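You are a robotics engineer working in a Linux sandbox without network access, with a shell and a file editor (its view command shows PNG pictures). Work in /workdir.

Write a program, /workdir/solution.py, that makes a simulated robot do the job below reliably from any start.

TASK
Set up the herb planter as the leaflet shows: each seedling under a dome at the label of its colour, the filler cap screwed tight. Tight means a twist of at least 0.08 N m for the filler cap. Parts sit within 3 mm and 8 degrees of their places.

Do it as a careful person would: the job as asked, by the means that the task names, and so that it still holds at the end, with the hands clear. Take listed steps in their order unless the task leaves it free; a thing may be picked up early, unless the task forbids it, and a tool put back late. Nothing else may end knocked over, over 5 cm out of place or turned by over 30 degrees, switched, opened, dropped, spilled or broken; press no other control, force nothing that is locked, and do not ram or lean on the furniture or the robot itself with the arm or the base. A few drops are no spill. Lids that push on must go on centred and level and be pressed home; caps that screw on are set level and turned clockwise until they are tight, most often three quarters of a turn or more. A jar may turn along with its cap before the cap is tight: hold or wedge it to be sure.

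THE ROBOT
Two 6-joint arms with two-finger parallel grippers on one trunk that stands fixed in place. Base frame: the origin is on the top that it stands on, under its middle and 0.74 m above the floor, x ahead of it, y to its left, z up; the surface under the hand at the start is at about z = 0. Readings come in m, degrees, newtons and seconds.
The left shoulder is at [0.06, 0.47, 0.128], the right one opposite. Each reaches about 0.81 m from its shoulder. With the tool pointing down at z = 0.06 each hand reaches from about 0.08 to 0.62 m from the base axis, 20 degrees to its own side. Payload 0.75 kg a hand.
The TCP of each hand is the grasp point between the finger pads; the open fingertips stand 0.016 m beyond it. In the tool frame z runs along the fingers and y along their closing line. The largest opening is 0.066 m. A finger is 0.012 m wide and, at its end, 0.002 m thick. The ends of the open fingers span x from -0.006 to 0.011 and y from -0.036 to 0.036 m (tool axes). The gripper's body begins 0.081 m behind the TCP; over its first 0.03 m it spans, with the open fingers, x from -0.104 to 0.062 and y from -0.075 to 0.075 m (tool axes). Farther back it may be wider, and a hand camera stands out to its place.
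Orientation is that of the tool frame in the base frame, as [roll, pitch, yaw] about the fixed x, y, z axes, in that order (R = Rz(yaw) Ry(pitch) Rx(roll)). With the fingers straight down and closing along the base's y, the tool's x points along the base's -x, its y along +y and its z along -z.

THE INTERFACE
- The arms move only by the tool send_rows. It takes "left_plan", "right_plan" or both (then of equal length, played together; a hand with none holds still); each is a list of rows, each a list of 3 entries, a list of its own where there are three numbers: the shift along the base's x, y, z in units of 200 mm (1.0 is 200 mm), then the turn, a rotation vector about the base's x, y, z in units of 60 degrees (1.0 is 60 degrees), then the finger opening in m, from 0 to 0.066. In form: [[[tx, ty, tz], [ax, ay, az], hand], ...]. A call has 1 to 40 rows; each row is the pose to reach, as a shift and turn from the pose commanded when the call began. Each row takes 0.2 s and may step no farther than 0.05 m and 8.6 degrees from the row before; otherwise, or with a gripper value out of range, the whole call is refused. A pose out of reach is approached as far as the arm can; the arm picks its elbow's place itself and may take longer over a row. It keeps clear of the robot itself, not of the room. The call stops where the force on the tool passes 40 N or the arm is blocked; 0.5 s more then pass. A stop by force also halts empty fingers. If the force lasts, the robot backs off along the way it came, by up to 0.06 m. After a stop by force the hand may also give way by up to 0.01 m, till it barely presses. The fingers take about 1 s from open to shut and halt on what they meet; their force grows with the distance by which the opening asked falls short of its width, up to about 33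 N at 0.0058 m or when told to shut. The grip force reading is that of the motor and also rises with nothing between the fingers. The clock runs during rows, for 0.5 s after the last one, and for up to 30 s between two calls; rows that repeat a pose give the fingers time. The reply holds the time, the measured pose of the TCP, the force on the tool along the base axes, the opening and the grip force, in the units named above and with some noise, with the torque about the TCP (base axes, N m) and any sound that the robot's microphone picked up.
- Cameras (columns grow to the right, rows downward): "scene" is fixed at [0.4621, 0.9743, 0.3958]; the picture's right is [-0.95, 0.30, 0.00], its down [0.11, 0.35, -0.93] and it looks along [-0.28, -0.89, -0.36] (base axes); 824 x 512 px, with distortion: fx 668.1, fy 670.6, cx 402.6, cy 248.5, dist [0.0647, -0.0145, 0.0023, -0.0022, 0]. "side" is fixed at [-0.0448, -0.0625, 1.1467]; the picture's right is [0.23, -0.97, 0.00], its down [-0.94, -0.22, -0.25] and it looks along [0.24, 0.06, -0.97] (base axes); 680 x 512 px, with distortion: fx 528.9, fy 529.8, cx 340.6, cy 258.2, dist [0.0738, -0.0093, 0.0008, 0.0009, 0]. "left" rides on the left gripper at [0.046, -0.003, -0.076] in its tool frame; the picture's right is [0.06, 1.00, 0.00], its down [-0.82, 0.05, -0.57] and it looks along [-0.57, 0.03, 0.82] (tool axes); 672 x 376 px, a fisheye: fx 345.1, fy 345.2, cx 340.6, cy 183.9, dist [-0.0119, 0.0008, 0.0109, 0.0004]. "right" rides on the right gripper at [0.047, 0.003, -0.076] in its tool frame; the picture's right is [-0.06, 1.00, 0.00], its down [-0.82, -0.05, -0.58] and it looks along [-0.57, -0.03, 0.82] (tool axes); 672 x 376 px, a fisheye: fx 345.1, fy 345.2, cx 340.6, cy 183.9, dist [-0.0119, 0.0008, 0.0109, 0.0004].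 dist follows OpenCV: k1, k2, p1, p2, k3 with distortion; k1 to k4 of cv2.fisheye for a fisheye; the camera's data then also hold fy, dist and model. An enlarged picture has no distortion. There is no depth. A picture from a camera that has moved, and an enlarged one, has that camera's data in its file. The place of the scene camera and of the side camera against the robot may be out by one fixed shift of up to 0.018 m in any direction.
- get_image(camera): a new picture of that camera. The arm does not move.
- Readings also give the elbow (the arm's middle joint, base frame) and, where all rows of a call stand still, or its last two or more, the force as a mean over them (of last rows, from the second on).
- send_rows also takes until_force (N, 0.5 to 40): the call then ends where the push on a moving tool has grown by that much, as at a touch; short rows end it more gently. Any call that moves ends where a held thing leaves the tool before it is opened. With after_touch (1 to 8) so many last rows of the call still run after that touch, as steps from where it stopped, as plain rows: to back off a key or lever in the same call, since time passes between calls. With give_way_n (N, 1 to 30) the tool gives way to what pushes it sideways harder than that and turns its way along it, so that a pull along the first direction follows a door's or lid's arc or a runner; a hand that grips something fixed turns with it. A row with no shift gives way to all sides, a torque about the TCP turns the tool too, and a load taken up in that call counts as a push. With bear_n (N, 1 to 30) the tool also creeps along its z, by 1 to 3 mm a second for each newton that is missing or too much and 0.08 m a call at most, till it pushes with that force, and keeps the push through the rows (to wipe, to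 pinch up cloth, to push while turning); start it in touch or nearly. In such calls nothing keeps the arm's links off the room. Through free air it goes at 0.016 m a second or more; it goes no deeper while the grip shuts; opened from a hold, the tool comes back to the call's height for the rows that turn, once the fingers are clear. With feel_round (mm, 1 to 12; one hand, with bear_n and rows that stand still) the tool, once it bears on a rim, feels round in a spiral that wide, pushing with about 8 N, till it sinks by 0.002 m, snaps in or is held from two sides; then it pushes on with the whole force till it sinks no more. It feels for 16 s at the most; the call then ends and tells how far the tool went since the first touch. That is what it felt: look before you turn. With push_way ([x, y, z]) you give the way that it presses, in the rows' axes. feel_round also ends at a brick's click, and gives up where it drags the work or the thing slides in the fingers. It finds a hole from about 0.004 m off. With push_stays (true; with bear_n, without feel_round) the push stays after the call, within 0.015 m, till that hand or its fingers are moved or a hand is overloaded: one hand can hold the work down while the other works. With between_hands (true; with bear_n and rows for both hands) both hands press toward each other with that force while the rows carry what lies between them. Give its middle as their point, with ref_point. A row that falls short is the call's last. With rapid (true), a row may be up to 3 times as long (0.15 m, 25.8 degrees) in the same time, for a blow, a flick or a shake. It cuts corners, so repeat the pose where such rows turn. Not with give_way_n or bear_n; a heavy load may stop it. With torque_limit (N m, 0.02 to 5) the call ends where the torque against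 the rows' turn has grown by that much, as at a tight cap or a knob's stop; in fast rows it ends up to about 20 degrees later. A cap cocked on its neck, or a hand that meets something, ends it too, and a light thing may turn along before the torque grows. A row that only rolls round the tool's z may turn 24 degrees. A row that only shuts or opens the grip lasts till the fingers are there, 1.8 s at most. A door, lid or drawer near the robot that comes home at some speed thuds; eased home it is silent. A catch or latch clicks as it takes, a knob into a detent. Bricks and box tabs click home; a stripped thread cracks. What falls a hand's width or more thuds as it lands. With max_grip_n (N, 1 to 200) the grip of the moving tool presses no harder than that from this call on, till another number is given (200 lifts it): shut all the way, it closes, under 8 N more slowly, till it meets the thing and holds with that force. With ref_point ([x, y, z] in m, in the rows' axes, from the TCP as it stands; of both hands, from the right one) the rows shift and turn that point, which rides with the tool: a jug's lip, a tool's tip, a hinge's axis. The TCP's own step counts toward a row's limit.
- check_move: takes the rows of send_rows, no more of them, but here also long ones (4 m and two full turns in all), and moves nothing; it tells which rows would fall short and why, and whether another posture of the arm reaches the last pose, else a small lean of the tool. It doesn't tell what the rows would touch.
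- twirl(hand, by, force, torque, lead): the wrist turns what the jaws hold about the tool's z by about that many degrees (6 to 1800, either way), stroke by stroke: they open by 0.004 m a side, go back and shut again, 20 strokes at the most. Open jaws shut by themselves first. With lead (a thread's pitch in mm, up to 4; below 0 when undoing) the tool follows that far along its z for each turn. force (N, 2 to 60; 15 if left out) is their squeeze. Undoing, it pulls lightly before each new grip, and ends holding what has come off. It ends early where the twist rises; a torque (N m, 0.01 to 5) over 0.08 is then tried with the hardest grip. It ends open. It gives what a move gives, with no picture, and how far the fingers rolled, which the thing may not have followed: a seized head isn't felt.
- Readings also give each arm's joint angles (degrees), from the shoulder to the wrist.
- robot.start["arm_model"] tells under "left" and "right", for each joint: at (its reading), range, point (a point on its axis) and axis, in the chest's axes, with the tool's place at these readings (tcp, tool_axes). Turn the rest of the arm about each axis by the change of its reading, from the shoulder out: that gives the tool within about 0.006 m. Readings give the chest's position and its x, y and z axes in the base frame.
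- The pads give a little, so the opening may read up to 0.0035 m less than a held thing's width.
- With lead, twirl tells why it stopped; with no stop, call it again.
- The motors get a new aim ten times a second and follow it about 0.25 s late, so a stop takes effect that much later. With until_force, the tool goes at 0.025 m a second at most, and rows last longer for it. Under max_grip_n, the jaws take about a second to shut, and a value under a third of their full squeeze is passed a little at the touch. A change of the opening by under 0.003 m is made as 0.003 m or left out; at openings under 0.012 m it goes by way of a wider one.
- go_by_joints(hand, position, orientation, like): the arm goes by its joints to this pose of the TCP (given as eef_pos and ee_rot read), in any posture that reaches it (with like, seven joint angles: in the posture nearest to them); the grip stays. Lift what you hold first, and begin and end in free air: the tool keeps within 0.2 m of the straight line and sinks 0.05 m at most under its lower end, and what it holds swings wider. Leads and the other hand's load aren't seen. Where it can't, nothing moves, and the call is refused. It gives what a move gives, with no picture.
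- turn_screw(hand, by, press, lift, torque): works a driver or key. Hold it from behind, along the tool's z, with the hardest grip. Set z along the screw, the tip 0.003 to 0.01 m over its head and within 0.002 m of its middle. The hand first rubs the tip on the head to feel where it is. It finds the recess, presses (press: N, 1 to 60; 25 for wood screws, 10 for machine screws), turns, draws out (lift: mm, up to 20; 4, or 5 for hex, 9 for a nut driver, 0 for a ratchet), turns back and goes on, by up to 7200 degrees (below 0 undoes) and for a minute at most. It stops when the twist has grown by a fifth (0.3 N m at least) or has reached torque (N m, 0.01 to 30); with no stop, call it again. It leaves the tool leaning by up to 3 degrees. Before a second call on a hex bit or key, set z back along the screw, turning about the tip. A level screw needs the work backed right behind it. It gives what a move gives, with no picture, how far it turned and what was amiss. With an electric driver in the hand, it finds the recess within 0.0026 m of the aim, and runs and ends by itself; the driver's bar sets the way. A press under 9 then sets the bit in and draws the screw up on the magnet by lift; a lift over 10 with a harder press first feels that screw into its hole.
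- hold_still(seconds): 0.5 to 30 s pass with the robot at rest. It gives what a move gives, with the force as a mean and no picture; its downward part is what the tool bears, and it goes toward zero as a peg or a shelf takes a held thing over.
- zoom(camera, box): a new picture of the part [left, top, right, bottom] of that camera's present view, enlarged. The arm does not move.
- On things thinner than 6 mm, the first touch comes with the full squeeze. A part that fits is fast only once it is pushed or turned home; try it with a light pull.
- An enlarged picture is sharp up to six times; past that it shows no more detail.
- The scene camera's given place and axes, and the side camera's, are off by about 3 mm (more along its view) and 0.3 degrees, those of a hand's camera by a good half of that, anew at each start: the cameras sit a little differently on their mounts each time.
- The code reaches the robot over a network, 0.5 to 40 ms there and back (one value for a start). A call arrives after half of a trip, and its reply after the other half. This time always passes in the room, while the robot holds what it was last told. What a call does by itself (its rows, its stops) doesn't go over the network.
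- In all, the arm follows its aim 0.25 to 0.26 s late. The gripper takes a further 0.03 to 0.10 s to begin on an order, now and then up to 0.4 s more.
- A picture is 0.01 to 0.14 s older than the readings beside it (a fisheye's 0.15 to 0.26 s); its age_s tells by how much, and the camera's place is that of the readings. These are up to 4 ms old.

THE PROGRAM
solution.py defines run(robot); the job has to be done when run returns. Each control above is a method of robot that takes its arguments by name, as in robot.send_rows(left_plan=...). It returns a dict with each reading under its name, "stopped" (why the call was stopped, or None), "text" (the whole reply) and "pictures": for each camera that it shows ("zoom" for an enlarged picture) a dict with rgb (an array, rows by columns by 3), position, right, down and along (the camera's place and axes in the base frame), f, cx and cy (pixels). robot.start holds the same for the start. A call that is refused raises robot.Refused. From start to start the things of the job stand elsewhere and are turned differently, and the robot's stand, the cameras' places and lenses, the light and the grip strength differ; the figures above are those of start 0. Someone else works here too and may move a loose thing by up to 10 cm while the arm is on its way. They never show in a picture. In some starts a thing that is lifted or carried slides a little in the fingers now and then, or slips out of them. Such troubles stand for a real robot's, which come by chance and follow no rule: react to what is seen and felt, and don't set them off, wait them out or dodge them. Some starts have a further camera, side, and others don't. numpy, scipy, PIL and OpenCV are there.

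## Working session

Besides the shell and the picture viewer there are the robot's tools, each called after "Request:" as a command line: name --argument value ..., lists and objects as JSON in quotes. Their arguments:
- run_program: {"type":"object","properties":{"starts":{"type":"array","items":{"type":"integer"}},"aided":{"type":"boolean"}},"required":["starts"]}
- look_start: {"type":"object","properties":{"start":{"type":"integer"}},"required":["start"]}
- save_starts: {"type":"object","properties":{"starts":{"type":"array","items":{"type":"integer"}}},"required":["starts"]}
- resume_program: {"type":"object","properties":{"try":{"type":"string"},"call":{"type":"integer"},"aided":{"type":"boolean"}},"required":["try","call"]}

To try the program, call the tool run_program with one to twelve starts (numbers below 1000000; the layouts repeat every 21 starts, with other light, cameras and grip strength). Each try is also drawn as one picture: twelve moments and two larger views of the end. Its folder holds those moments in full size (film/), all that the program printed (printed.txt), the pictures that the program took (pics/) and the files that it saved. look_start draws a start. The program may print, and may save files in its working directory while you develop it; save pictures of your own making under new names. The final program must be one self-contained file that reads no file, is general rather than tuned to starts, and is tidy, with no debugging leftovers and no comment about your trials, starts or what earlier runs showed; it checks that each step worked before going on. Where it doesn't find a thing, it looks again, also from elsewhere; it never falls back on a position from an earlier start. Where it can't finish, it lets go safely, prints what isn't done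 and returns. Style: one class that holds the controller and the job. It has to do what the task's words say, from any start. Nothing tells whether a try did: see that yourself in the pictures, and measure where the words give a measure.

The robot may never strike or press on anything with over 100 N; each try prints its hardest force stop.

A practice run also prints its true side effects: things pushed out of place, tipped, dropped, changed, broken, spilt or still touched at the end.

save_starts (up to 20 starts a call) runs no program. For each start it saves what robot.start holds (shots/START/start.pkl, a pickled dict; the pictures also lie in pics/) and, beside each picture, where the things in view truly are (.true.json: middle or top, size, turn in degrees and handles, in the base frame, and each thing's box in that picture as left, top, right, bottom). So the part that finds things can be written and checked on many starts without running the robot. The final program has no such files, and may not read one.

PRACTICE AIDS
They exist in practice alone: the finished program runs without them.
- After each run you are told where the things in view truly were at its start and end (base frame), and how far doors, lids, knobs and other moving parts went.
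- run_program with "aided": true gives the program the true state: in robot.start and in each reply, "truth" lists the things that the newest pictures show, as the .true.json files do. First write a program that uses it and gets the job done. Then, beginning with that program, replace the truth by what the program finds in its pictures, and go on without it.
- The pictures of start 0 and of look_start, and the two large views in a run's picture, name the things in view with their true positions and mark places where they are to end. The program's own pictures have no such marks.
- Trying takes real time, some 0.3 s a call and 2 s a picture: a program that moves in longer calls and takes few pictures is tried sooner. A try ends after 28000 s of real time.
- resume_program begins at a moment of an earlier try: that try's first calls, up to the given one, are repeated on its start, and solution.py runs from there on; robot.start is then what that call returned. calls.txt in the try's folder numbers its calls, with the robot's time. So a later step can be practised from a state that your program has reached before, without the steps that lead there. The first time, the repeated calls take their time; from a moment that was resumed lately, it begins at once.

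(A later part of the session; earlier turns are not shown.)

```bash
cd /workdir && cat src/d_arm.py src/e_ways.py
```

```text
# ------------------------------------------------------------------ the arms

HANDS = ("left", "right")
OTHER = dict(zip(HANDS, HANDS[::-1]))
SIDE = dict(left=1, right=-1)
UPPER_ARM, FOREARM, HAND_LENGTH, ELBOW_SET = 0.30594, 0.3, 0.1998, 11.31 * DEG
FLANGE = frame([HAND_LENGTH, 0, 0], [[0, 0, 1], [0, 1, 0], [-1, 0, 0]])
JOINT_LOW = np.array([-150, -95, 27, -100, 14, -169]) * DEG
JOINT_HIGH = np.array([150, 66, 168, 100, 121, 169]) * DEG
# How far each joint's reading may be from the truth: a fixed part, a part that grows with its load, and its play.
JOINT_ERROR = np.array([1.5, 1.5, 1.5, 4, 4, 4, 0.01, 0.3, 0.3, 0.3, 0.3, 0.01, 0.04, 0.05, 0.05, 0.08, 0.08, 0.08]) * DEG
# How far a joint's command must lead it to bear its load, and further to turn it: fixed, and for a unit of load.
SAG = np.array([[0, 0, -0.35, 0, 0, 0], [0, 0.79, 0, 1.0, 0.5, 0]]) * DEG
FRICTION = np.array([[0.15, 0.37, 0.42, 0.1, 0.15, 0.15], [0, 0.4, 0, 0.27, 0.6, 0]]) * DEG
LEAD_ERROR = np.array([0.03, 0.15, 0.12, 0.05, 0.08, 0.03, 0.05, 0.1, 0.08, 0.05, 0.06, 0.05]) * DEG
EASE_OFF = np.array([0, 0.8, 0.6, 0, 0, 0])  # the share of that further lead that is taken back against creep
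SWING = np.array([0.5, 0.4, 0.35, 0.15, 0.2, 0.1])  # about how far the hand goes for a radian of each joint
RELAY_COST = 1.5
WIDE_OPEN = 0.066
SIGHT = 20 * DEG  # from the fingers' direction to the middle of what the hand's camera sees past them


def joint(axis, angle, ahead=0.0):
    """Frames that stand ahead along x and are turned about one axis."""
    T = np.tile(frame([ahead, 0, 0]), np.shape(angle) + (1, 1))
    i, j = (axis + 1) % 3, (axis + 2) % 3
    T[..., i, i] = T[..., j, j] = np.cos(angle)
    T[..., j, i], T[..., i, j] = np.sin(angle), -np.sin(angle)
    return T


def links(q):
    """The frames after each joint and that of the tool, from the shoulder, for one posture or an array."""
    q = np.moveaxis(q, -1, 0)
    frames = [joint(2, q[0])]
    for turn in (joint(1, q[1] + ELBOW_SET - np.pi / 2), joint(1, q[2] - ELBOW_SET, UPPER_ARM), joint(0, q[3], FOREARM),
                 joint(1, q[4]), joint(0, q[5]), FLANGE):
        frames.append(frames[-1] @ turn)
    return frames


def forward(q):
    """The tool's frame, and its motion (in its own axes) for each joint's turn."""
    *frames, T = links(q)
    axes = np.array([F[:3, k] for F, k in zip(frames, (2, 1, 1, 0, 1, 0))])
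    arms = T[:3, 3] - np.array(frames)[:, :3, 3]
    return T, np.hstack([np.cross(axes, arms) @ T[:3, :3], axes @ T[:3, :3]]).T


def inverse(T):
    """The joint angles, elbow up, for one tool frame or an array; out of reach the elbow is straight."""
    x, y, z = np.moveaxis(T[..., :3, 3] - HAND_LENGTH * T[..., :3, 2], -1, 0)
    waist, r = np.arctan2(y, x), np.hypot(x, y)
    bend = np.arccos(np.clip((r * r + z * z - UPPER_ARM ** 2 - FOREARM ** 2) / (2 * UPPER_ARM * FOREARM), -1, 1))
    upper = np.arctan2(r, z) - np.arctan2(FOREARM * np.sin(bend), UPPER_ARM + FOREARM * np.cos(bend))
    forearm = (joint(2, waist) @ joint(1, upper + bend - np.pi / 2))[..., :3, :3]
    M = np.swapaxes(forearm, -1, -2) @ T[..., :3, :3] @ FLANGE[:3, :3].T
    return np.stack([waist, upper - ELBOW_SET, bend + ELBOW_SET, np.arctan2(M[..., 1, 0], -M[..., 2, 0]),
                     np.arccos(np.clip(M[..., 0, 0], -1, 1)), np.arctan2(M[..., 0, 1], M[..., 0, 2])], -1)


def strain(q):
    """A cost that grows as a joint nears the end of its range, and is infinite past it."""
    room = np.minimum(q - JOINT_LOW, JOINT_HIGH - q) / (np.array([10, 10, 22, 20, 10, 12]) * DEG)
    return np.where(room > 0, np.maximum(1 - room, 0) ** 2, np.inf).sum(-1)


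def leverage(q):
    """Each joint's load from the arm's weight, as a lever in units of 0.3 m."""
    T, J = forward(q)
    lever = T[2, :3] @ (J[:3] + np.cross(J[3:].T, [0, 0, -0.092]).T) / 0.3
    lever[1] -= UPPER_ARM * np.sin(q[1] + ELBOW_SET)
    return lever


def raised(q, height, radius):
    """The posture with the hand turned as in q, its wrist at least that high and at most that far out."""
    T = links(q)[-1]
    wrist = T[:3, 3] - HAND_LENGTH * T[:3, 2]
    z, r = max(wrist[2], height), np.hypot(*wrist[:2])
    radius = min(r, radius, np.sqrt(max(0.58 ** 2 - z * z, 0.04)))
    return np.clip(inverse(moved(T, np.r_[wrist[:2] * radius / r, z] - wrist)), JOINT_LOW, JOINT_HIGH)


def finger_frames(opening):
    return [(finger, frame([0, side * opening / 2, 0])) for finger, side in zip(FINGERS, (1, -1))]


def hand_points(opening):
    return np.vstack([PALM["points"]] + [apply(T, finger["points"]) for finger, T in finger_frames(opening)])


def carried(frames, points):
    """Points that ride on each of an array of frames."""
    return np.swapaxes(frames[..., :3, :3] @ points.T + frames[..., :3, 3:], -1, -2)


def clearance(points, obstacles, enough=0.04):
    """For each row of points, the least distance to the obstacles (shape, frame) and the walls, up to enough."""
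    flat = points.reshape(-1, 3)
    distance = np.minimum(np.minimum(flat[:, 1] + 0.71, 0.74 - flat[:, 0]), enough)
    low, high = flat.min(0) - enough, flat.max(0) + enough
    for model, T in obstacles:
        extent = apply(T, model["corners"])
        lowest, highest = extent.min(0), extent.max(0)
        if (lowest > high).any() or (highest < low).any():
            continue
        near = np.flatnonzero(flat[:, 2] < highest[2] + enough)
        near = near[((flat[near] > lowest - enough) & (flat[near] < highest + enough)).all(1)]
        local = apply(inv(T), flat[near])
        for piece in model["solids"] if len(near) else ():
            height = (local @ piece["planes"][:, :3].T + piece["planes"][:, 3]).max(1)
            distance[near] = np.minimum(distance[near], height)
    return distance.reshape(points.shape[:-1]).min(-1)


def crowding(points, obstacles, least, plenty):
    """A cost for each row of points that grows from plenty of room and is infinite under the least."""
    room = np.minimum(clearance(points, obstacles), points[..., 2].min(-1))
    return np.where(room < least, np.inf, np.maximum(1 - room / plenty, 0) ** 2)


def eased(steps):
    """The shares of a way, starting and ending gently, with none longer than one in that many steps."""
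    t = np.linspace(0, 1, int(1.5 * steps) + 2)[1:]
    return t * t * (3 - 2 * t)


def read_frame(reading, hand):
    return frame(reading[hand + "_eef_pos"],
                 Rotation.from_euler("xyz", reading[hand + "_ee_rot"], degrees=True).as_matrix())


# ------------------------------------------------------------------ how each part is found and handled

# The colour that gives a thing away, that patch's height and width (mm), and the share of its edges that must show.
CUES = {"deck": ("wood", 14, 90, 0.62), "tank": ("white", 35, 100, 0.62), "hood": ("white", 18, 30, 0.62),
        "stand": ("wood", 28, 60, 0.7), "tray": ("black", 24, 50, 0.6), "cap": ("blue", 14, 30, 0.65),
        "float": ("red", 55, 8, 0.65), "cup": ("black", 40, 50, 0.55), "dome": ("white", 66, 14, 0.65),
        "post": ("mirror", 80, 20, 0.55), "sleeve": ("white", 34, 30, 0.55), "leaflet": ("white", 0, 100, 0.4),
        **{herb: (herb, 46, 12, 0.5) for herb in HERBS}}
# How many turns about its own z leave a thing the same; round things count as 24.
SYMMETRY = {"deck": 1, "hood": 1, "leaflet": 1, "tank": 2, "tray": 2, "post": 2, "stand": 4}
LOOSE = ("stand", "hood", "tray", "cap", "float", *HERBS, *(f"{kind} {k}" for kind in ("cup", "dome") for k in (1, 2, 3)))
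# The first views of the left hand, mirrored for the right: the point (x, y) and distance (m), slant and bearing.
SURVEY = ((0.43, 0, 0.4, 20, 0), (0.25, 0, 0.36, 10, 0), (0.36, 0, 0.36, 35, 90), (0.33, 0, 0.34, 25, -45),
          *((x, y, 0.34, 25, 0) for x, y in ((0.4, 0.36), (0.26, 0.3), (0.12, 0.26), (0.54, 0.4), (0.38, 0.56))))
GRID = [(x, y, 0.03) for y in (-0.5, -0.3, -0.1, 0.1, 0.3, 0.5) for x in (0.12, 0.3, 0.48)]  # for a further search
# How far a thing may have gone unnoticed: standing, in the fingers (tool axes), and the planter as a whole.
NUDGE, SLIP, SHOVE = spread((6, 6, 2), (2, 2, 4)), spread((3, 1, 4), (2, 6, 2)), spread((6, 6, 0.1), (0.02, 0.02, 2))
SWAY = spread(0.1, (1.2, 1.2, 0.6))  # the post's play in its socket
WEIGHT = {"deck": 0.21, "hood": 0.12}  # against that of the arm; the other parts weigh next to nothing
SAFE_HEIGHT = 0.18  # above all things; the arms keep to it while one is not found
FINGERTIP = np.array([3.5, 0, 17]) * MM
TIGHT, CAP_PITCH = 0.13, 3.3  # the twist that the cap must stand (N m), and how far it sinks in a turn (mm)


def handling(kind, floor, width, force, entry, rise, slack, twist=0.0, at=(0, 0)):
    """How a part is gripped and fitted. floor is the lowest that the fingers go on it, and width its measure along
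    y, or along x and y if both serve. It meets its seat entry above home, where it may be slack off the middle,
    and is free at rise (all mm). Where it sticks it is twisted to and fro by twist degrees."""
    count = SYMMETRY.get(kind, 24)
    grips = []
    for yaw in np.arange(0, 360 / count, 180 / np.size(width)) * DEG:
        for lean in np.arange(-60, 61, 7.5) * DEG:
            axes = tool_axes(yaw, lean)
            touch = axes @ [3.5 + np.clip(lean / (8 * DEG), -2, 2), 0, 17]
            lowest = (FINGERS[0]["points"] @ axes[2]).min() / MM
            grips.append(frame(np.array([at[0] - touch[0], at[1] - touch[1], floor - lowest]) * MM, axes))
    return dict(grips=np.array(grips), turns=joint(2, np.arange(count) * 2 * np.pi / count), width=np.multiply(width, MM),
                opening=min(WIDE_OPEN, (np.max(width) + 20) * MM), force=force, entry=entry * MM, rise=rise * MM,
                slack=slack * MM, twist=twist * DEG, point=np.array([*at, floor + 5]) * MM,
                hover=SHAPES[kind]["high"][2] + (22 - floor) * MM)


HANDLING = {"float": handling("float", 69, 7.8, 25, 26, 78, 1.2),
            "deck": handling("deck", 18, 26, 200, 23, 45, 1.5, 0.4, SOCKET),
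            "cap": handling("cap", 3, 33.2, 20, 6, 30, 1.2),
            "cup": handling("cup", 41.5, 51.4, 15, 10, 50, 2.0),
            "dome": handling("dome", 58.5, 14, 20, 9, 55, 1.5),
            "post": handling("post", 132, 12, 200, 27, 45, 1.2, 2.0),
            "hood": handling("hood", 15.5, (34, 26), 200, 26, 42, 1.2, 2.0),
            **{herb: handling(herb, 46, 38.2, 15, 10, 58, 2.0) for herb in HERBS}}


def seat(at, height):
    return frame(np.array([*at, height]) * MM)


def hull_mask(view, things):
    """The pixels that things (shape, pose in the camera's axes) cover."""
    mask = np.zeros(view["rgb"].shape[:2], np.uint8)
    for model, pose in things:
        for piece in model["solids"]:
            points = apply(pose, piece["skin"])
            points = points[points[:, 2] > 0.01]
            if len(points) > 2:
                cv2.fillConvexPoly(mask, cv2.convexHull(project(view["lens"], points).astype(np.int32)), 1)
    return cv2.dilate(mask, np.ones((7, 7), np.uint8)) > 0


def on_level(view, eye, pixels, height):
    """Where the rays of pixels, from a camera at frame eye, meet a level plane."""
    way = rays(view["lens"], pixels) @ eye[:3, :3].T
    return eye[:3, 3] + way * (eye[2, 3] - height) / np.maximum(-way[..., 2:], 1e-3)


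def cue_spots(view, eye, kind, known):
    """Places on the table where a patch of a thing's colour shows that the known things do not explain."""
    colour, height, width, _ = CUES[kind]
    rows, columns = view["rgb"].shape[:2]
    grid = on_level(view, eye, np.stack(np.meshgrid(np.arange(2, columns, 4), np.arange(2, rows, 4)), -1), height * MM)
    inside = ((grid[..., :2] > TABLE[0]) & (grid[..., :2] < TABLE[1])).all(-1)
    inside &= np.linalg.norm(grid - eye[:3, 3], axis=-1) < 0.62
    patch = colour_map(view, COLOUR_ID[colour]) * ~hull_mask(view, known)
    patch *= cv2.resize(inside.astype(np.float32), (columns, rows))
    size = 0.3 * width * MM * view["lens"]["f"] / (1.15 * (eye[2, 3] - height * MM))
    heat = cv2.GaussianBlur(patch, (0, 0), size) - 0.5 * cv2.GaussianBlur(patch, (0, 0), 3 * size)
    for _ in range(6 if width < 20 else 4):
        _, peak, _, pixel = cv2.minMaxLoc(heat)
        if peak < 0.15:
            return
        cv2.circle(heat, pixel, int(4 * size + 6), 0, -1)
        yield on_level(view, eye, pixel, height * MM)


def sweep(view, eye, model, poses, reach):
    """Shifts each of a model's poses over the table to where its outline fits best; the best come first."""
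    stride = max(3 * MM, reach / 12)
    line_up = np.arange(-reach, reach + 1e-6, stride)
    shifts = np.stack(np.meshgrid(line_up, line_up, 0), -1).reshape(-1, 3)
    rng, lens, found = np.random.default_rng(0), view["lens"], []
    for T in poses:
        pose = inv(eye) @ T
        _, P, D, inner, outer, length = contour(model, inv(pose)[:3, 3], lens["f"])
        length = length * (inner != outer)
        pick = rng.choice(len(P), 70, p=length / length.sum())
        X = apply(pose, P[pick])
        normal = unit(project(lens, apply(pose, P[pick] + D[pick] * 1e-4)) - project(lens, X))[:, ::-1] * [-1, 1]
        gap = max(1.5, 0.8 * stride * lens["f"] / np.linalg.norm(X.mean(0)))
        score = outline_score(view, project(lens, X + (shifts @ eye[:3, :3])[:, None]), normal, inner[pick], gap)
        found.append((score.max() / len(pick), moved(T, shifts[score.argmax()])))
    return sorted(found, key=lambda entry: -entry[0])


def band_colour(view, pose):
    """Which herb's colour the band of a seedling at this pose has."""
    eye = inv(pose)[:3, 3]
    angles = np.arctan2(eye[1], eye[0]) + np.linspace(-0.9, 0.9, 15)
    band = np.stack([19.1 * np.cos(angles), 19.1 * np.sin(angles), np.full(15, 46.0)], 1) * MM
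    pixels = project(view["lens"], apply(pose, band))[None]
    votes = [sample(colour_map(view, COLOUR_ID[herb]), pixels).mean() for herb in HERBS]
    return HERBS[np.argmax(votes)] if max(votes) > 0.35 else None
```

```bash
cd /workdir && sed -n 1,270p src/f_planter.py
```

```text
class Planter:
    """The controller and the job.

    All that is known is kept as a tree of frames (arm bases, hands, cameras, things) with one covariance, so
    that each picture corrects both the things' places and the arms' own errors. A step that goes wrong raises
    RuntimeError; the job then looks again and tries anew.
    """

    def __init__(self, robot):
        self.robot, self.nodes, self.cov, self.arms = robot, {}, np.zeros((0, 0)), {}
        self.floor, self.labels, self.shapes = SAFE_HEIGHT, None, dict(SHAPES)
        self.gone, self.searches, self.done = set(), {}, []
        self.fixtures = [(MAST, np.eye(4))]
        for hand in HANDS:
            shoulder = frame(robot.start["chest position"] + np.array([0.06, 0.47 * SIDE[hand], 0]))
            mount = inv(read_frame(robot.start, hand)) @ camera_frame(robot.start["pictures"][hand])
            self.arms[hand] = dict(shoulder=shoulder, mount=mount, q=np.zeros(6), error=np.zeros(18), lead=np.zeros(12),
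                                   lead_cov=np.zeros((18, 18)), opening=WIDE_OPEN, gain=np.ones(3), holds=None)
            self.fixtures.append((ARM_BASE, frame(shoulder[:3, 3] * [1, 1, 0])))
            self.add(hand + " base", "table", shoulder, spread((8, 2.5, 2), (0.15, 0.3, 0.01)))
            self.add(hand, hand + " base", np.eye(4), np.diag(JOINT_ERROR ** 2))
            self.add(hand + " camera", hand, mount, spread(1.9, 0.2))
        self.read(robot.start)
        for hand in HANDS:
            self.guess_command(hand)

    # -------------------------------------------------------------- what is known

    def add(self, name, parent, pose, cov, kind=None):
        """Enters a frame that rides on its parent and is known within cov."""
        if name not in self.nodes:
            size = len(self.cov)
            self.cov = np.pad(self.cov, (0, len(cov)))
            self.nodes[name] = dict(at=slice(size, size + len(cov)), J=np.eye(6))
        node = self.nodes[name]
        node.update(parent=parent, pose=pose, kind=kind, shape=self.shapes.get(kind))
        self.cov[node["at"]] = self.cov[:, node["at"]] = 0
        self.cov[node["at"], node["at"]] = cov

    def place(self, name):
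        return np.eye(4) if name == "table" else self.place(self.nodes[name]["parent"]) @ self.nodes[name]["pose"]

    def things(self):
        """The things whose place is known."""
        return [name for name, node in self.nodes.items() if node["kind"] and self.nodes[self.root(name)]["kind"]]

    def root(self, name):
        """The thing on the table, or in a hand, that a thing rides on."""
        parent = self.nodes[name]["parent"]
        return name if parent in ("table", *HANDS) else self.root(parent)

    def relation(self, a, b):
        """The pose of b in a's axes, and how it changes with the errors of all frames."""
        T, H = self.place(b), np.zeros((6, len(self.cov)))
        for name, sign in ((a, -1), (b, 1)):
            while name != "table":
                node = self.nodes[name]
                H[:, node["at"]] += sign * adjoint(inv(T) @ self.place(name)) @ node["J"]
                name = node["parent"]
        return inv(self.place(a)) @ T, H

    def attach(self, name, parent):
        """Lets a thing ride on another from now on."""
        node = self.nodes[name]
        node["pose"], H = self.relation(parent, name)
        node["parent"] = parent
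        self.cov[node["at"]] = H @ self.cov
        self.cov[:, node["at"]] = self.cov @ H.T

    def turn_frame(self, name, angle):
        """Turns the frame of a thing that looks the same either way."""
        node, A = self.nodes[name], adjoint(frame(yaw=-angle))
        node["pose"] = node["pose"] @ frame(yaw=angle)
        self.cov[node["at"]] = A @ self.cov[node["at"]]
        self.cov[:, node["at"]] = self.cov[:, node["at"]] @ A.T

    def loosen(self, name, cov):
        at = self.nodes[name]["at"]
        self.cov[at, at] += cov

    def correct(self, change):
        for name, node in self.nodes.items():
            if name in self.arms:
                self.arms[name]["error"] += change[node["at"]]
                self.pose_hand(name)
            else:
                node["pose"] = node["pose"] @ step(change[node["at"]])

    def observe(self, a, b, info, vector):
        """Takes in a measurement of b's motion against a, given as information matrix and vector."""
        before, total = self.relation(a, b)[0], np.zeros(len(self.cov))
        for _ in range(3):
            T, H = self.relation(a, b)
            gain = self.cov @ H.T @ np.linalg.inv(np.eye(6) + info @ H @ self.cov @ H.T)
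            change = gain @ (vector - info @ (motion(before, T) - H @ total)) - total
            self.correct(change)
            total += change
            if np.abs(change).max() < 2e-3:
                break
        self.cov -= gain @ info @ H @ self.cov
        self.cov = (self.cov + self.cov.T) / 2

    def constrain(self, a, b, rows, offsets, deviations):
        """Takes in that b's motion against a, along each of rows, is about that offset."""
        weighted = np.array(rows, float).T / np.square(deviations)
        self.observe(a, b, weighted @ rows, weighted @ offsets)

    def doubt(self, a, b):
        """The greatest standard deviation of b's origin against a across b's z, and its bearing."""
        H = self.relation(a, b)[1][:2]
        values, axes = np.linalg.eigh(H @ self.cov @ H.T)
        x, y = self.place(b)[:2, :2] @ axes[:, 1]
        return np.sqrt(values[1]), np.arctan2(y, x)

    def slip(self, name):
        """How far a held part may slide between the fingertips and swing about them, in its own axes."""
        A = adjoint(inv(self.nodes[name]["pose"]) @ frame(FINGERTIP))
        return A @ SLIP @ A.T

    def pose_hand(self, hand):
        arm, node = self.arms[hand], self.nodes[hand]
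        offset, sag, play = arm["error"].reshape(3, 6)
        arm["bias"] = offset + sag * arm["lever"] + play
        node["pose"], J = forward(arm["q"] + arm["bias"])
        node["J"] = np.hstack([J, J * arm["lever"], J])

    def read(self, reply):
        """Takes in the readings; what was known of a joint's play fades as the joint turns."""
        for hand, arm in self.arms.items():
            arm["tool"] = read_frame(reply, hand)
            q = inverse(inv(arm["shoulder"]) @ arm["tool"])
            kept = np.exp(-np.maximum(np.abs(q - arm["q"]) - 0.1 * DEG, 0) / (4 * DEG))
            at = np.arange(12, 18) + self.nodes[hand]["at"].start
            self.cov[at] *= kept[:, None]
            self.cov[:, at] *= kept
            self.cov[at, at] += (1 - kept ** 2) * JOINT_ERROR[12:] ** 2
            arm["error"][12:] *= kept
            arm.update(q=q, lever=leverage(q), width=reply[hand + "_grip_width"])
            self.pose_hand(hand)

    # -------------------------------------------------------------- room to move

    def posture(self, hand, tools):
        """The joint readings at which the tool truly is at these frames."""
        return inverse(inv(self.place(hand + " base")) @ tools) - self.arms[hand]["bias"]

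    def body(self, hand, q):
        """The frames of upper arm, forearm and tool at these joint readings."""
        frames = links(q + self.arms[hand]["bias"])
        return [self.place(hand + " base") @ frames[k] for k in (1, 2, -1)]

    def arm_shapes(self, hand):
        upper, fore, tool = self.body(hand, self.arms[hand]["q"])
        fingers = [(finger, tool @ T) for finger, T in finger_frames(self.arms[hand]["width"])]
        return [(LINK, upper), (LINK, fore), (PALM, tool)] + fingers

    def standing(self, without=()):
        return [(self.nodes[name]["shape"], self.place(name)) for name in self.things() if name not in without]

    def bulk(self, without):
        """All that is in the way but one thing; a lost thing counts as being where it was last."""
        return [(node["shape"], self.place(name)) for name, node in self.nodes.items()
                if node["shape"] and name != without] + self.fixtures

    def room(self, hand, q):
        """How near the arm, with what it holds, comes to anything at each of these postures."""
        arm = self.arms[hand]
        points = hand_points(arm["width"])
        if arm["holds"]:
            node = self.nodes[arm["holds"]]
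            points = np.vstack([points, apply(node["pose"], node["shape"]["points"])])
        _, fore, tool = self.body(hand, q)
        points = np.concatenate([carried(tool, points), carried(fore, LINK["points"])], -2)
        obstacles = self.bulk(arm["holds"]) + self.arm_shapes(OTHER[hand])
        return np.minimum(clearance(points, obstacles), points[..., 2].min(-1) - self.floor)

    def route(self, hand, goal, effort=0):
        """The postures to pass on the way to goal, and the room to spare on that way. If no plain way is free,
        that many bends of the best one are tried."""
        start, rng = self.arms[hand]["q"], np.random.default_rng(0)
        first, last = self.room(hand, np.array([start, goal]))

        def spare(via):
            path = np.vstack([np.linspace(a, b, 2 + int(np.abs(b - a) @ SWING / 0.02))
                              for a, b in zip([start, *via], [*via, goal])])
            gone = np.r_[0, np.cumsum(np.abs(np.diff(path, axis=0)) @ SWING)]
            wanted = np.minimum(np.minimum(first + 0.15 * gone, last + 0.15 * (gone[-1] - gone)) - 0.003, 0.025)
            return (self.room(hand, path) - wanted).min()

        ways = [[raised(start, height, radius), raised(goal, height, radius)]
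                for height, radius in ((0.25, 1), (0.32, 1), (0.39, 1), (0.32, 0.36), (0.45, 0.33), (0.45, 0.22))]
        best, most = [], spare([])
        for k in range(len(ways) + effort):
            if most >= 0:
                break
            if k < len(ways):
                via = ways[k]
            else:
                bend = rng.standard_normal((2, 6)) * rng.choice([0, 0.03, 0.08], (2, 1)) / SWING
                via = np.clip((best if len(best) else ways[0]) + bend, JOINT_LOW + 3 * DEG, JOINT_HIGH - 3 * DEG)
            room = spare(via)
            if room > most:
                best, most = via, room
        return [*best, goal], most

    # -------------------------------------------------------------- moving

    def call(self, control, **arguments):
        try:
            reply = getattr(self.robot, control)(**arguments)
        except self.robot.Refused as refusal:
            raise RuntimeError(f"{control} was refused: {refusal}") from None
        if "left_eef_pos" in reply:
            self.read(reply)
        return reply

    def leads(self, hand, q):
        """How far each joint's command must lead it to bear its load, and how much further to turn it."""
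        arm = self.arms[hand]
        load = leverage(q) * (1 + (WEIGHT.get(arm["holds"], 0.02) if arm["holds"] else 0))
        return SAG[0] + SAG[1] * load + arm["lead"][:6], FRICTION[0] + FRICTION[1] * np.abs(load) + arm["lead"][6:]

    def guess_command(self, hand):
        """Rows count from the commanded pose, which is not told: at the start and after a stop it is guessed."""
        arm = self.arms[hand]
        arm["command"], J = forward(arm["q"] + 0.7 * self.leads(hand, arm["q"])[0])
        J[:3] = arm["command"][:3, :3] @ J[:3]
        arm["lead_cov"] = np.diag(np.r_[np.zeros(6), LEAD_ERROR] ** 2)
        arm["lead_cov"][:6, :6] = (J * (np.array([0.2, 0.5, 0.3, 0.2, 0.25, 0.3]) * DEG) ** 2) @ J.T

    def learn_leads(self, hand, turned, missed, way):
        """Corrects the commanded pose and the leads by what the joints that were led fell short in free air."""
        arm, led = self.arms[hand], way != 0
        kept = np.r_[np.ones(6), np.full(12, np.exp(-np.abs(turned) @ SWING / 0.4))]
        arm["lead"] *= kept[6:]
        cov = arm["lead_cov"] * np.outer(kept, kept) + np.diag((1 - kept ** 2) * np.r_[np.zeros(6), LEAD_ERROR] ** 2)
        T, J = forward(arm["q"])
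        to_joints = np.linalg.inv(np.vstack([T[:3, :3] @ J[:3], J[3:]]))[led]
        H = np.hstack([-to_joints, np.eye(6)[led], np.diag(way)[led]])
        expected = H @ cov @ H.T + to_joints @ spread(0.55, 0.15) @ to_joints.T + np.eye(led.sum()) * (0.04 * DEG) ** 2
        expected *= max(1, missed[led] @ np.linalg.solve(expected, missed[led]) / 20)
        gain = cov @ H.T @ np.linalg.inv(expected)
        change = gain @ missed[led]
        arm["command"] = moved(arm["command"], change[:3]) @ frame(R=rot(change[3:6]))
        arm["lead"] += change[6:]
        arm["lead_cov"] = cov - gain @ H @ cov

    def send(self, hand, aims, **options):
        """Commands joint angles one after the other, as rows of the tool's poses; returns the last reply."""
        arm, tools = self.arms[hand], []
        for before, aim in zip([inverse(arm["command"]), *aims], aims):
            d = motion(*links(np.array([before, aim]))[-1])
            count = int(max(np.linalg.norm(d[:3]) / 0.042, np.linalg.norm(d[3:]) / (7.8 * DEG))) + 1
            tools += list(links(np.linspace(before, aim, count + 1)[1:])[-1])
        while tools:
            origin, rows = arm["command"], []
            while tools and len(rows) < 40:
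                turn = rotvec(tools[0][:3, :3] @ origin[:3, :3].T)
                if np.linalg.norm(turn) > 160 * DEG:
                    break
                arm["command"] = tools.pop(0)
                shift = (arm["command"] - origin)[:3, 3]
                rows.append([(shift / 0.2).tolist(), (turn / (60 * DEG)).tolist(), arm["opening"]])
            reply = self.call("send_rows", **{hand + "_plan": rows}, **options)
            if reply["stopped"] or "out of reach" in reply["text"]:
                self.guess_command(hand)
                if "torque_limit" in options and "torque" in str(reply["stopped"]):
                    return reply
                raise RuntimeError(f"the {hand} arm was stopped: {reply['stopped'] or 'out of reach'}")
        return reply
```

```bash
cd /workdir && sed -n 271,520p src/f_planter.py
```

```text
    def follow(self, hand, path, free=True, **options):
        """Moves through postures, leading each joint; in free air it learns from where the arm comes to rest."""
        start = reached = self.arms[hand]["q"]
        way, aims = np.zeros(6), []
        for q in path:
            turning = np.abs(q - reached) > 0.025 * DEG
            way, reached = np.where(turning, np.sign(q - reached), way), np.where(turning, q, reached)
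            sag, friction = self.leads(hand, reached)
            aims.append(reached + sag + way * friction)
        reply = self.send(hand, aims + [aims[-1], aims[-1], aims[-1] - way * friction * EASE_OFF], **options)
        if free and way.any():
            self.learn_leads(hand, reached - start, reached - self.arms[hand]["q"], way)
        return reply

    def travel(self, hand, goal):
        """Goes to a posture, over and round what is in the way."""
        corners, spare = self.route(hand, goal, effort=120)
        if spare < -0.012:
            raise RuntimeError(f"no free way for the {hand} arm")
        path, last = [], self.arms[hand]["q"]
        for corner in corners:
            turn = np.abs(corner - last)
            if turn.max() > 0.02 * DEG or corner is corners[-1]:
                steps = max(turn @ SWING / 0.05, np.sqrt(turn @ SWING / 0.005), turn.max() / (7 * DEG))
                path += [last + (corner - last) * share for share in eased(steps)]
                last = corner
        self.follow(hand, path)

    def steer(self, hand, goal, free=True):
        """Takes the tool straight to a frame nearby."""
        start = self.place(hand)
        d = motion(start, goal)
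        shares = eased(max(np.linalg.norm(d[:3]) / 0.012, np.linalg.norm(d[3:]) / (5 * DEG)))
        self.follow(hand, self.posture(hand, np.array([start @ step(d * share) for share in shares])), free)

    def settle(self, hand, goal, sideways, upward, tip=(0, 0, 0), free=True):
        """Steers to a frame till a point that rides on the tool is that near its place; returns what is missing."""
        for blocked in (-0.007, -0.003, -0.003, -0.003):
            self.steer(hand, goal, free)
            missing = apply(goal, tip) - apply(self.place(hand), tip)
            if np.linalg.norm(missing[:2]) < sideways and abs(missing[2]) < upward or not free and missing[2] < blocked:
                break
        return missing

    def grip(self, hand, opening, **options):
        """Opens or shuts the fingers, with the push taken off the joints."""
        arm = self.arms[hand]
        arm["opening"] = float(opening)
        self.send(hand, [arm["q"] + self.leads(hand, arm["q"])[0]] * (4 if opening else 9), **options)

    def park(self, hand):
        home = self.posture(hand, frame([0.28, 0.44 * SIDE[hand], 0.3], tool_axes(0)))
        if np.abs(home - self.arms[hand]["q"]).max() > 8 * DEG:
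            self.travel(hand, home)

    def make_way(self, hand):
        """Parks the other arm, and this one first if it bars that."""
        try:
            self.park(OTHER[hand])
        except RuntimeError:
            self.park(hand)
            self.park(OTHER[hand])

    # -------------------------------------------------------------- looking

    def look(self, hand, point=None, span=0.1):
        """A picture of the hand's camera; with a point, an enlarged one of that much around it."""
        arm = self.arms[hand]
        if point is None:
            picture = self.call("get_image", camera=hand)["pictures"][hand]
            gain = table_gain(picture["rgb"])
            arm["gain"] = arm["gain"] if gain is None else gain
        else:
            lens = self.robot.start["pictures"][hand]
            point, size = apply(inv(self.place(hand + " camera")), point), np.array(lens["rgb"].shape[1::-1])
            half = np.clip(span / 2 * lens["f"] / np.linalg.norm(point), 45, 180)
            middle = np.clip(project(lens, point), half, size - half)
            box = [int(value) for value in (*(middle - half), *(middle + half))]
            picture = self.call("zoom", camera=hand, box=box)["pictures"]["zoom"]
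        return dict(rgb=(picture["rgb"] * arm["gain"]).astype(np.float32), lens=picture, maps={}, hand=hand,
                    blur=1.0 if point is None else 1.5, turn=inv(camera_frame(picture)) @ arm["tool"] @ arm["mount"])

    def eye(self, view):
        return self.place(view["hand"] + " camera") @ inv(view["turn"])

    def in_sight(self, view, things):
        """Of things (shape, place), those that a view may show, with their poses in its axes."""
        into, lens, near = inv(self.eye(view)), view["lens"], []
        field = np.hypot(lens["cx"], lens["cy"]) / lens["f"]
        for model, T in things:
            middle = apply(into @ T, model["middle"])
            distance = np.linalg.norm(middle)
            if distance < model["radius"] or np.arccos(middle[2] / distance) < field + np.arcsin(model["radius"] / distance):
                near.append((model, into @ T))
        return near

    def robot_shapes(self, view):
        return self.fixtures + self.arm_shapes(OTHER[view["hand"]]) + self.arm_shapes(view["hand"])[-2:]

    def measure(self, view, name, leeway):
        """Fits a thing in a view, allowing for that much more than is known of its place."""
        T, H = self.relation(view["hand"] + " camera", name)
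        others = self.in_sight(view, self.standing([name]) + self.robot_shapes(view) + [(WALLS, np.eye(4))])
        known = H @ self.cov @ H.T
        found = fit(view, self.nodes[name]["shape"], view["turn"] @ T, known + leeway, others)
        if found is None or found["edges"]["weight"].sum() < 14:
            return None
        soften = np.linalg.inv(np.eye(6) + 0.12 * found["info"] @ spread(0.15, 0.08)) * 0.12
        info, vector = soften @ found["info"], soften @ found["vector"]
        surprise = vector @ (np.linalg.solve(info + np.linalg.inv(spread(40, 30)), vector)
                             - np.linalg.solve(np.eye(6) + known @ info, known @ vector))
        return dict(found, info=info, vector=vector, surprise=surprise,
                    good=found["share"] > CUES[self.nodes[name]["kind"]][3])

    def track(self, view, name, leeway=None):
        """Corrects a thing's place from a view: True if it is seen, False if it is not where it should show, and
        None if the view does not show that place. With leeway it may have moved by that much."""
        found = self.measure(view, name, spread(0.4, 0.3))
        if found and leeway is not None:
            farther = self.measure(view, name, leeway)
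            if farther and farther["share"] > found["share"] + 0.08:
                found = farther
        if not found or not found["good"]:
            if found and found["share"] < 0.15 and found["shown"] > 0.7 and self.nodes[name]["parent"] == "table":
                self.gone.add(name)
            return found and False
        self.gone.discard(name)
        if found["surprise"] > 22:
            if leeway is None:
                return False
            self.loosen(name, leeway)
        self.observe(view["hand"] + " camera", name, found["info"], found["vector"])
        return True

    def find_tips(self, view):
        """Corrects the camera's place on the hand from the open fingertips."""
        T, H = self.relation(view["hand"] + " camera", view["hand"])
        found = fit(view, TIPS, view["turn"] @ T, H @ self.cov @ H.T + spread(0.3, 0.05))
        if found and found["share"] > 0.75:
            soften = np.linalg.inv(np.eye(6) + 0.3 * found["info"] @ spread((0.3, 0.2, 0.5), 0.2)) * 0.3
            self.observe(view["hand"] + " camera", view["hand"], soften @ found["info"], soften @ found["vector"])

    def viewpoint(self, hand, point, distance, slant, bearing, about):
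        """A posture from which the camera sees a point past all things but those that the look is about, as near
        to that distance, that slant from upright and that bearing as it can."""
        yaws, slants, distances = [a.ravel() for a in np.meshgrid(
            np.arange(24) * 15 * DEG, np.arange(-35, 76, 10) * DEG, distance * np.array([0.8, 1, 1.25, 1.6, 2.1]))]
        sights = np.stack([np.sin(slants) * np.cos(yaws), np.sin(slants) * np.sin(yaws), -np.cos(slants)], 1)
        eyes = point - sights * distances[:, None]
        tools = joint(2, yaws) @ joint(1, SIGHT - slants) @ frame(R=tool_axes(0))
        tools[:, :3, 3] = eyes - tools[:, :3, :3] @ self.nodes[hand + " camera"]["pose"][:3, 3]
        q = self.posture(hand, tools)
        cost = (strain(q) + 4 * np.log(distances / distance) ** 2 + ((np.abs(slants) - slant) / (25 * DEG)) ** 2
                + 0.6 * np.abs(q - self.arms[hand]["q"]) @ SWING)
        if bearing is not None:
            cost += 2 * np.sin(yaws - bearing) ** 2
        order = np.argsort(cost)[:np.isfinite(cost).sum()]
        screens = self.standing(about) + self.fixtures + self.arm_shapes(OTHER[hand])
        for some in np.array_split(order, len(order) // 25 + 1) if len(order) else ():
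            lines = eyes[some, None] + (point - eyes[some, None]) * np.linspace(0, 0.9, 30)[:, None]
            for k in some[(self.room(hand, q[some]) > 0.03) & (clearance(lines, screens) > 0.008)][:4]:
                if self.route(hand, q[k])[1] > -0.005:
                    return q[k]
        raise RuntimeError("no place to look from")

    def inspect(self, hand, point, distance, slant=25 * DEG, bearing=None, about=()):
        """Goes to where the hand's camera sees a point, and takes a picture."""
        posture = self.viewpoint(hand, np.array(point, float), distance, slant, bearing, about)
        self.arms[hand]["opening"] = WIDE_OPEN
        self.travel(hand, posture)
        return self.look(hand)

    def nearer_hand(self, point):
        """The empty hand on a point's side, with the other arm out of its way."""
        hand = min(HANDS, key=lambda hand: (bool(self.arms[hand]["holds"]), -SIDE[hand] * point[1]))
        self.make_way(hand)
        return hand

    # -------------------------------------------------------------- planning

    def grip_costs(self, hand, name, poses, careful):
        """The cost of each grip (or of the one it has), and the best turn for it, on a part at each of these poses."""
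        model, how = self.nodes[name]["shape"], HANDLING[self.nodes[name]["kind"]]
        grips = inv(self.nodes[name]["pose"])[None] if self.arms[hand]["holds"] == name else how["grips"]
        tools = poses[:, None, None] @ how["turns"] @ grips[:, None]
        above = tools.copy()
        above[..., 2, 3] += max(how["rise"], how["hover"])
        q = self.posture(hand, tools)
        slant = np.arccos(np.clip(-tools[..., 2, 2], -1, 1))
        cost = strain(q) + 0.5 * strain(self.posture(hand, above)) + (slant / (40 * DEG)) ** 2
        cost += 0.1 * np.abs(q[..., 5]) + 0.3 * (tools[..., 2, 0] < -0.1)
        for k, pose in enumerate(poses) if careful else ():
            able = np.isfinite(cost[k])
            if able.any():
                others = self.bulk(name)
                fingers = carried(tools[k][able], hand_points(how["opening"])[len(PALM["points"]):])
                rest = np.concatenate([carried(tools[k][able], PALM["points"]),
                                       carried(self.body(hand, q[k][able])[1], LINK["points"])], 1)
                cost[k][able] += crowding(fingers, others, 0.3 * MM, 6 * MM)
                cost[k][able] += crowding(rest, others + [(model, pose)], 5 * MM, 25 * MM)
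        return cost.min(-1), cost.argmin(-1)

    def free_spots(self, name):
        """Poses on the table where a part could be put down."""
        node = self.nodes[name]
        yaws = np.arange(0, 360, 15) * DEG if node["kind"] in SYMMETRY else [0]
        spots = np.array([frame([x, y, 0], yaw=yaw) for x in np.arange(0.08, 0.58, 0.03)
                          for y in np.arange(-0.45, 0.46, 0.03) for yaw in yaws])
        points = node["shape"]["points"]
        points = points[np.unique((points / 0.025).round(), axis=0, return_index=True)[1]]
        return spots[clearance(carried(spots, points), self.bulk(name)) > 0.02]

    def plan(self, name, goal):
        """How to take a part to its goal, or else to a spot on the table from where it can be taken there: cost,
        hand, the tool's frame in the part's axes, and that spot."""
        ends = {hand: self.grip_costs(hand, name, np.array([self.place(name), goal]), True) for hand in HANDS}
        how = HANDLING[self.nodes[name]["kind"]]

        def way(cost, hand, grip, spot=None):
            return dict(cost=cost, hand=hand, hold=how["turns"][ends[hand][1][0, grip]] @ how["grips"][grip], spot=spot)

        best = min((way(cost, hand, grip) for hand in HANDS for grip, cost in enumerate(ends[hand][0].sum(0))),
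                   key=lambda option: option["cost"])
        if best["cost"] < RELAY_COST + 1:
            return best
        spots = self.free_spots(name)

        def legs(poses, careful):
            totals = np.array([self.grip_costs(hand, name, poses, careful)[0][:, None] + ends[hand][0] for hand in HANDS])
            return totals.min((0, 3)).sum(1) + RELAY_COST, totals[:, 0, 0]

        hopes = legs(spots, False)[0] if len(spots) else []
        for k in np.argsort(hopes)[:60]:
            if hopes[k] > best["cost"] - 0.3:
                break
            (cost,), first = legs(spots[k:k + 1], True)
            if cost < best["cost"]:
                side, grip = np.unravel_index(first.argmin(), first.shape)
                best = way(cost, HANDS[side], grip, spots[k])
        return best
```

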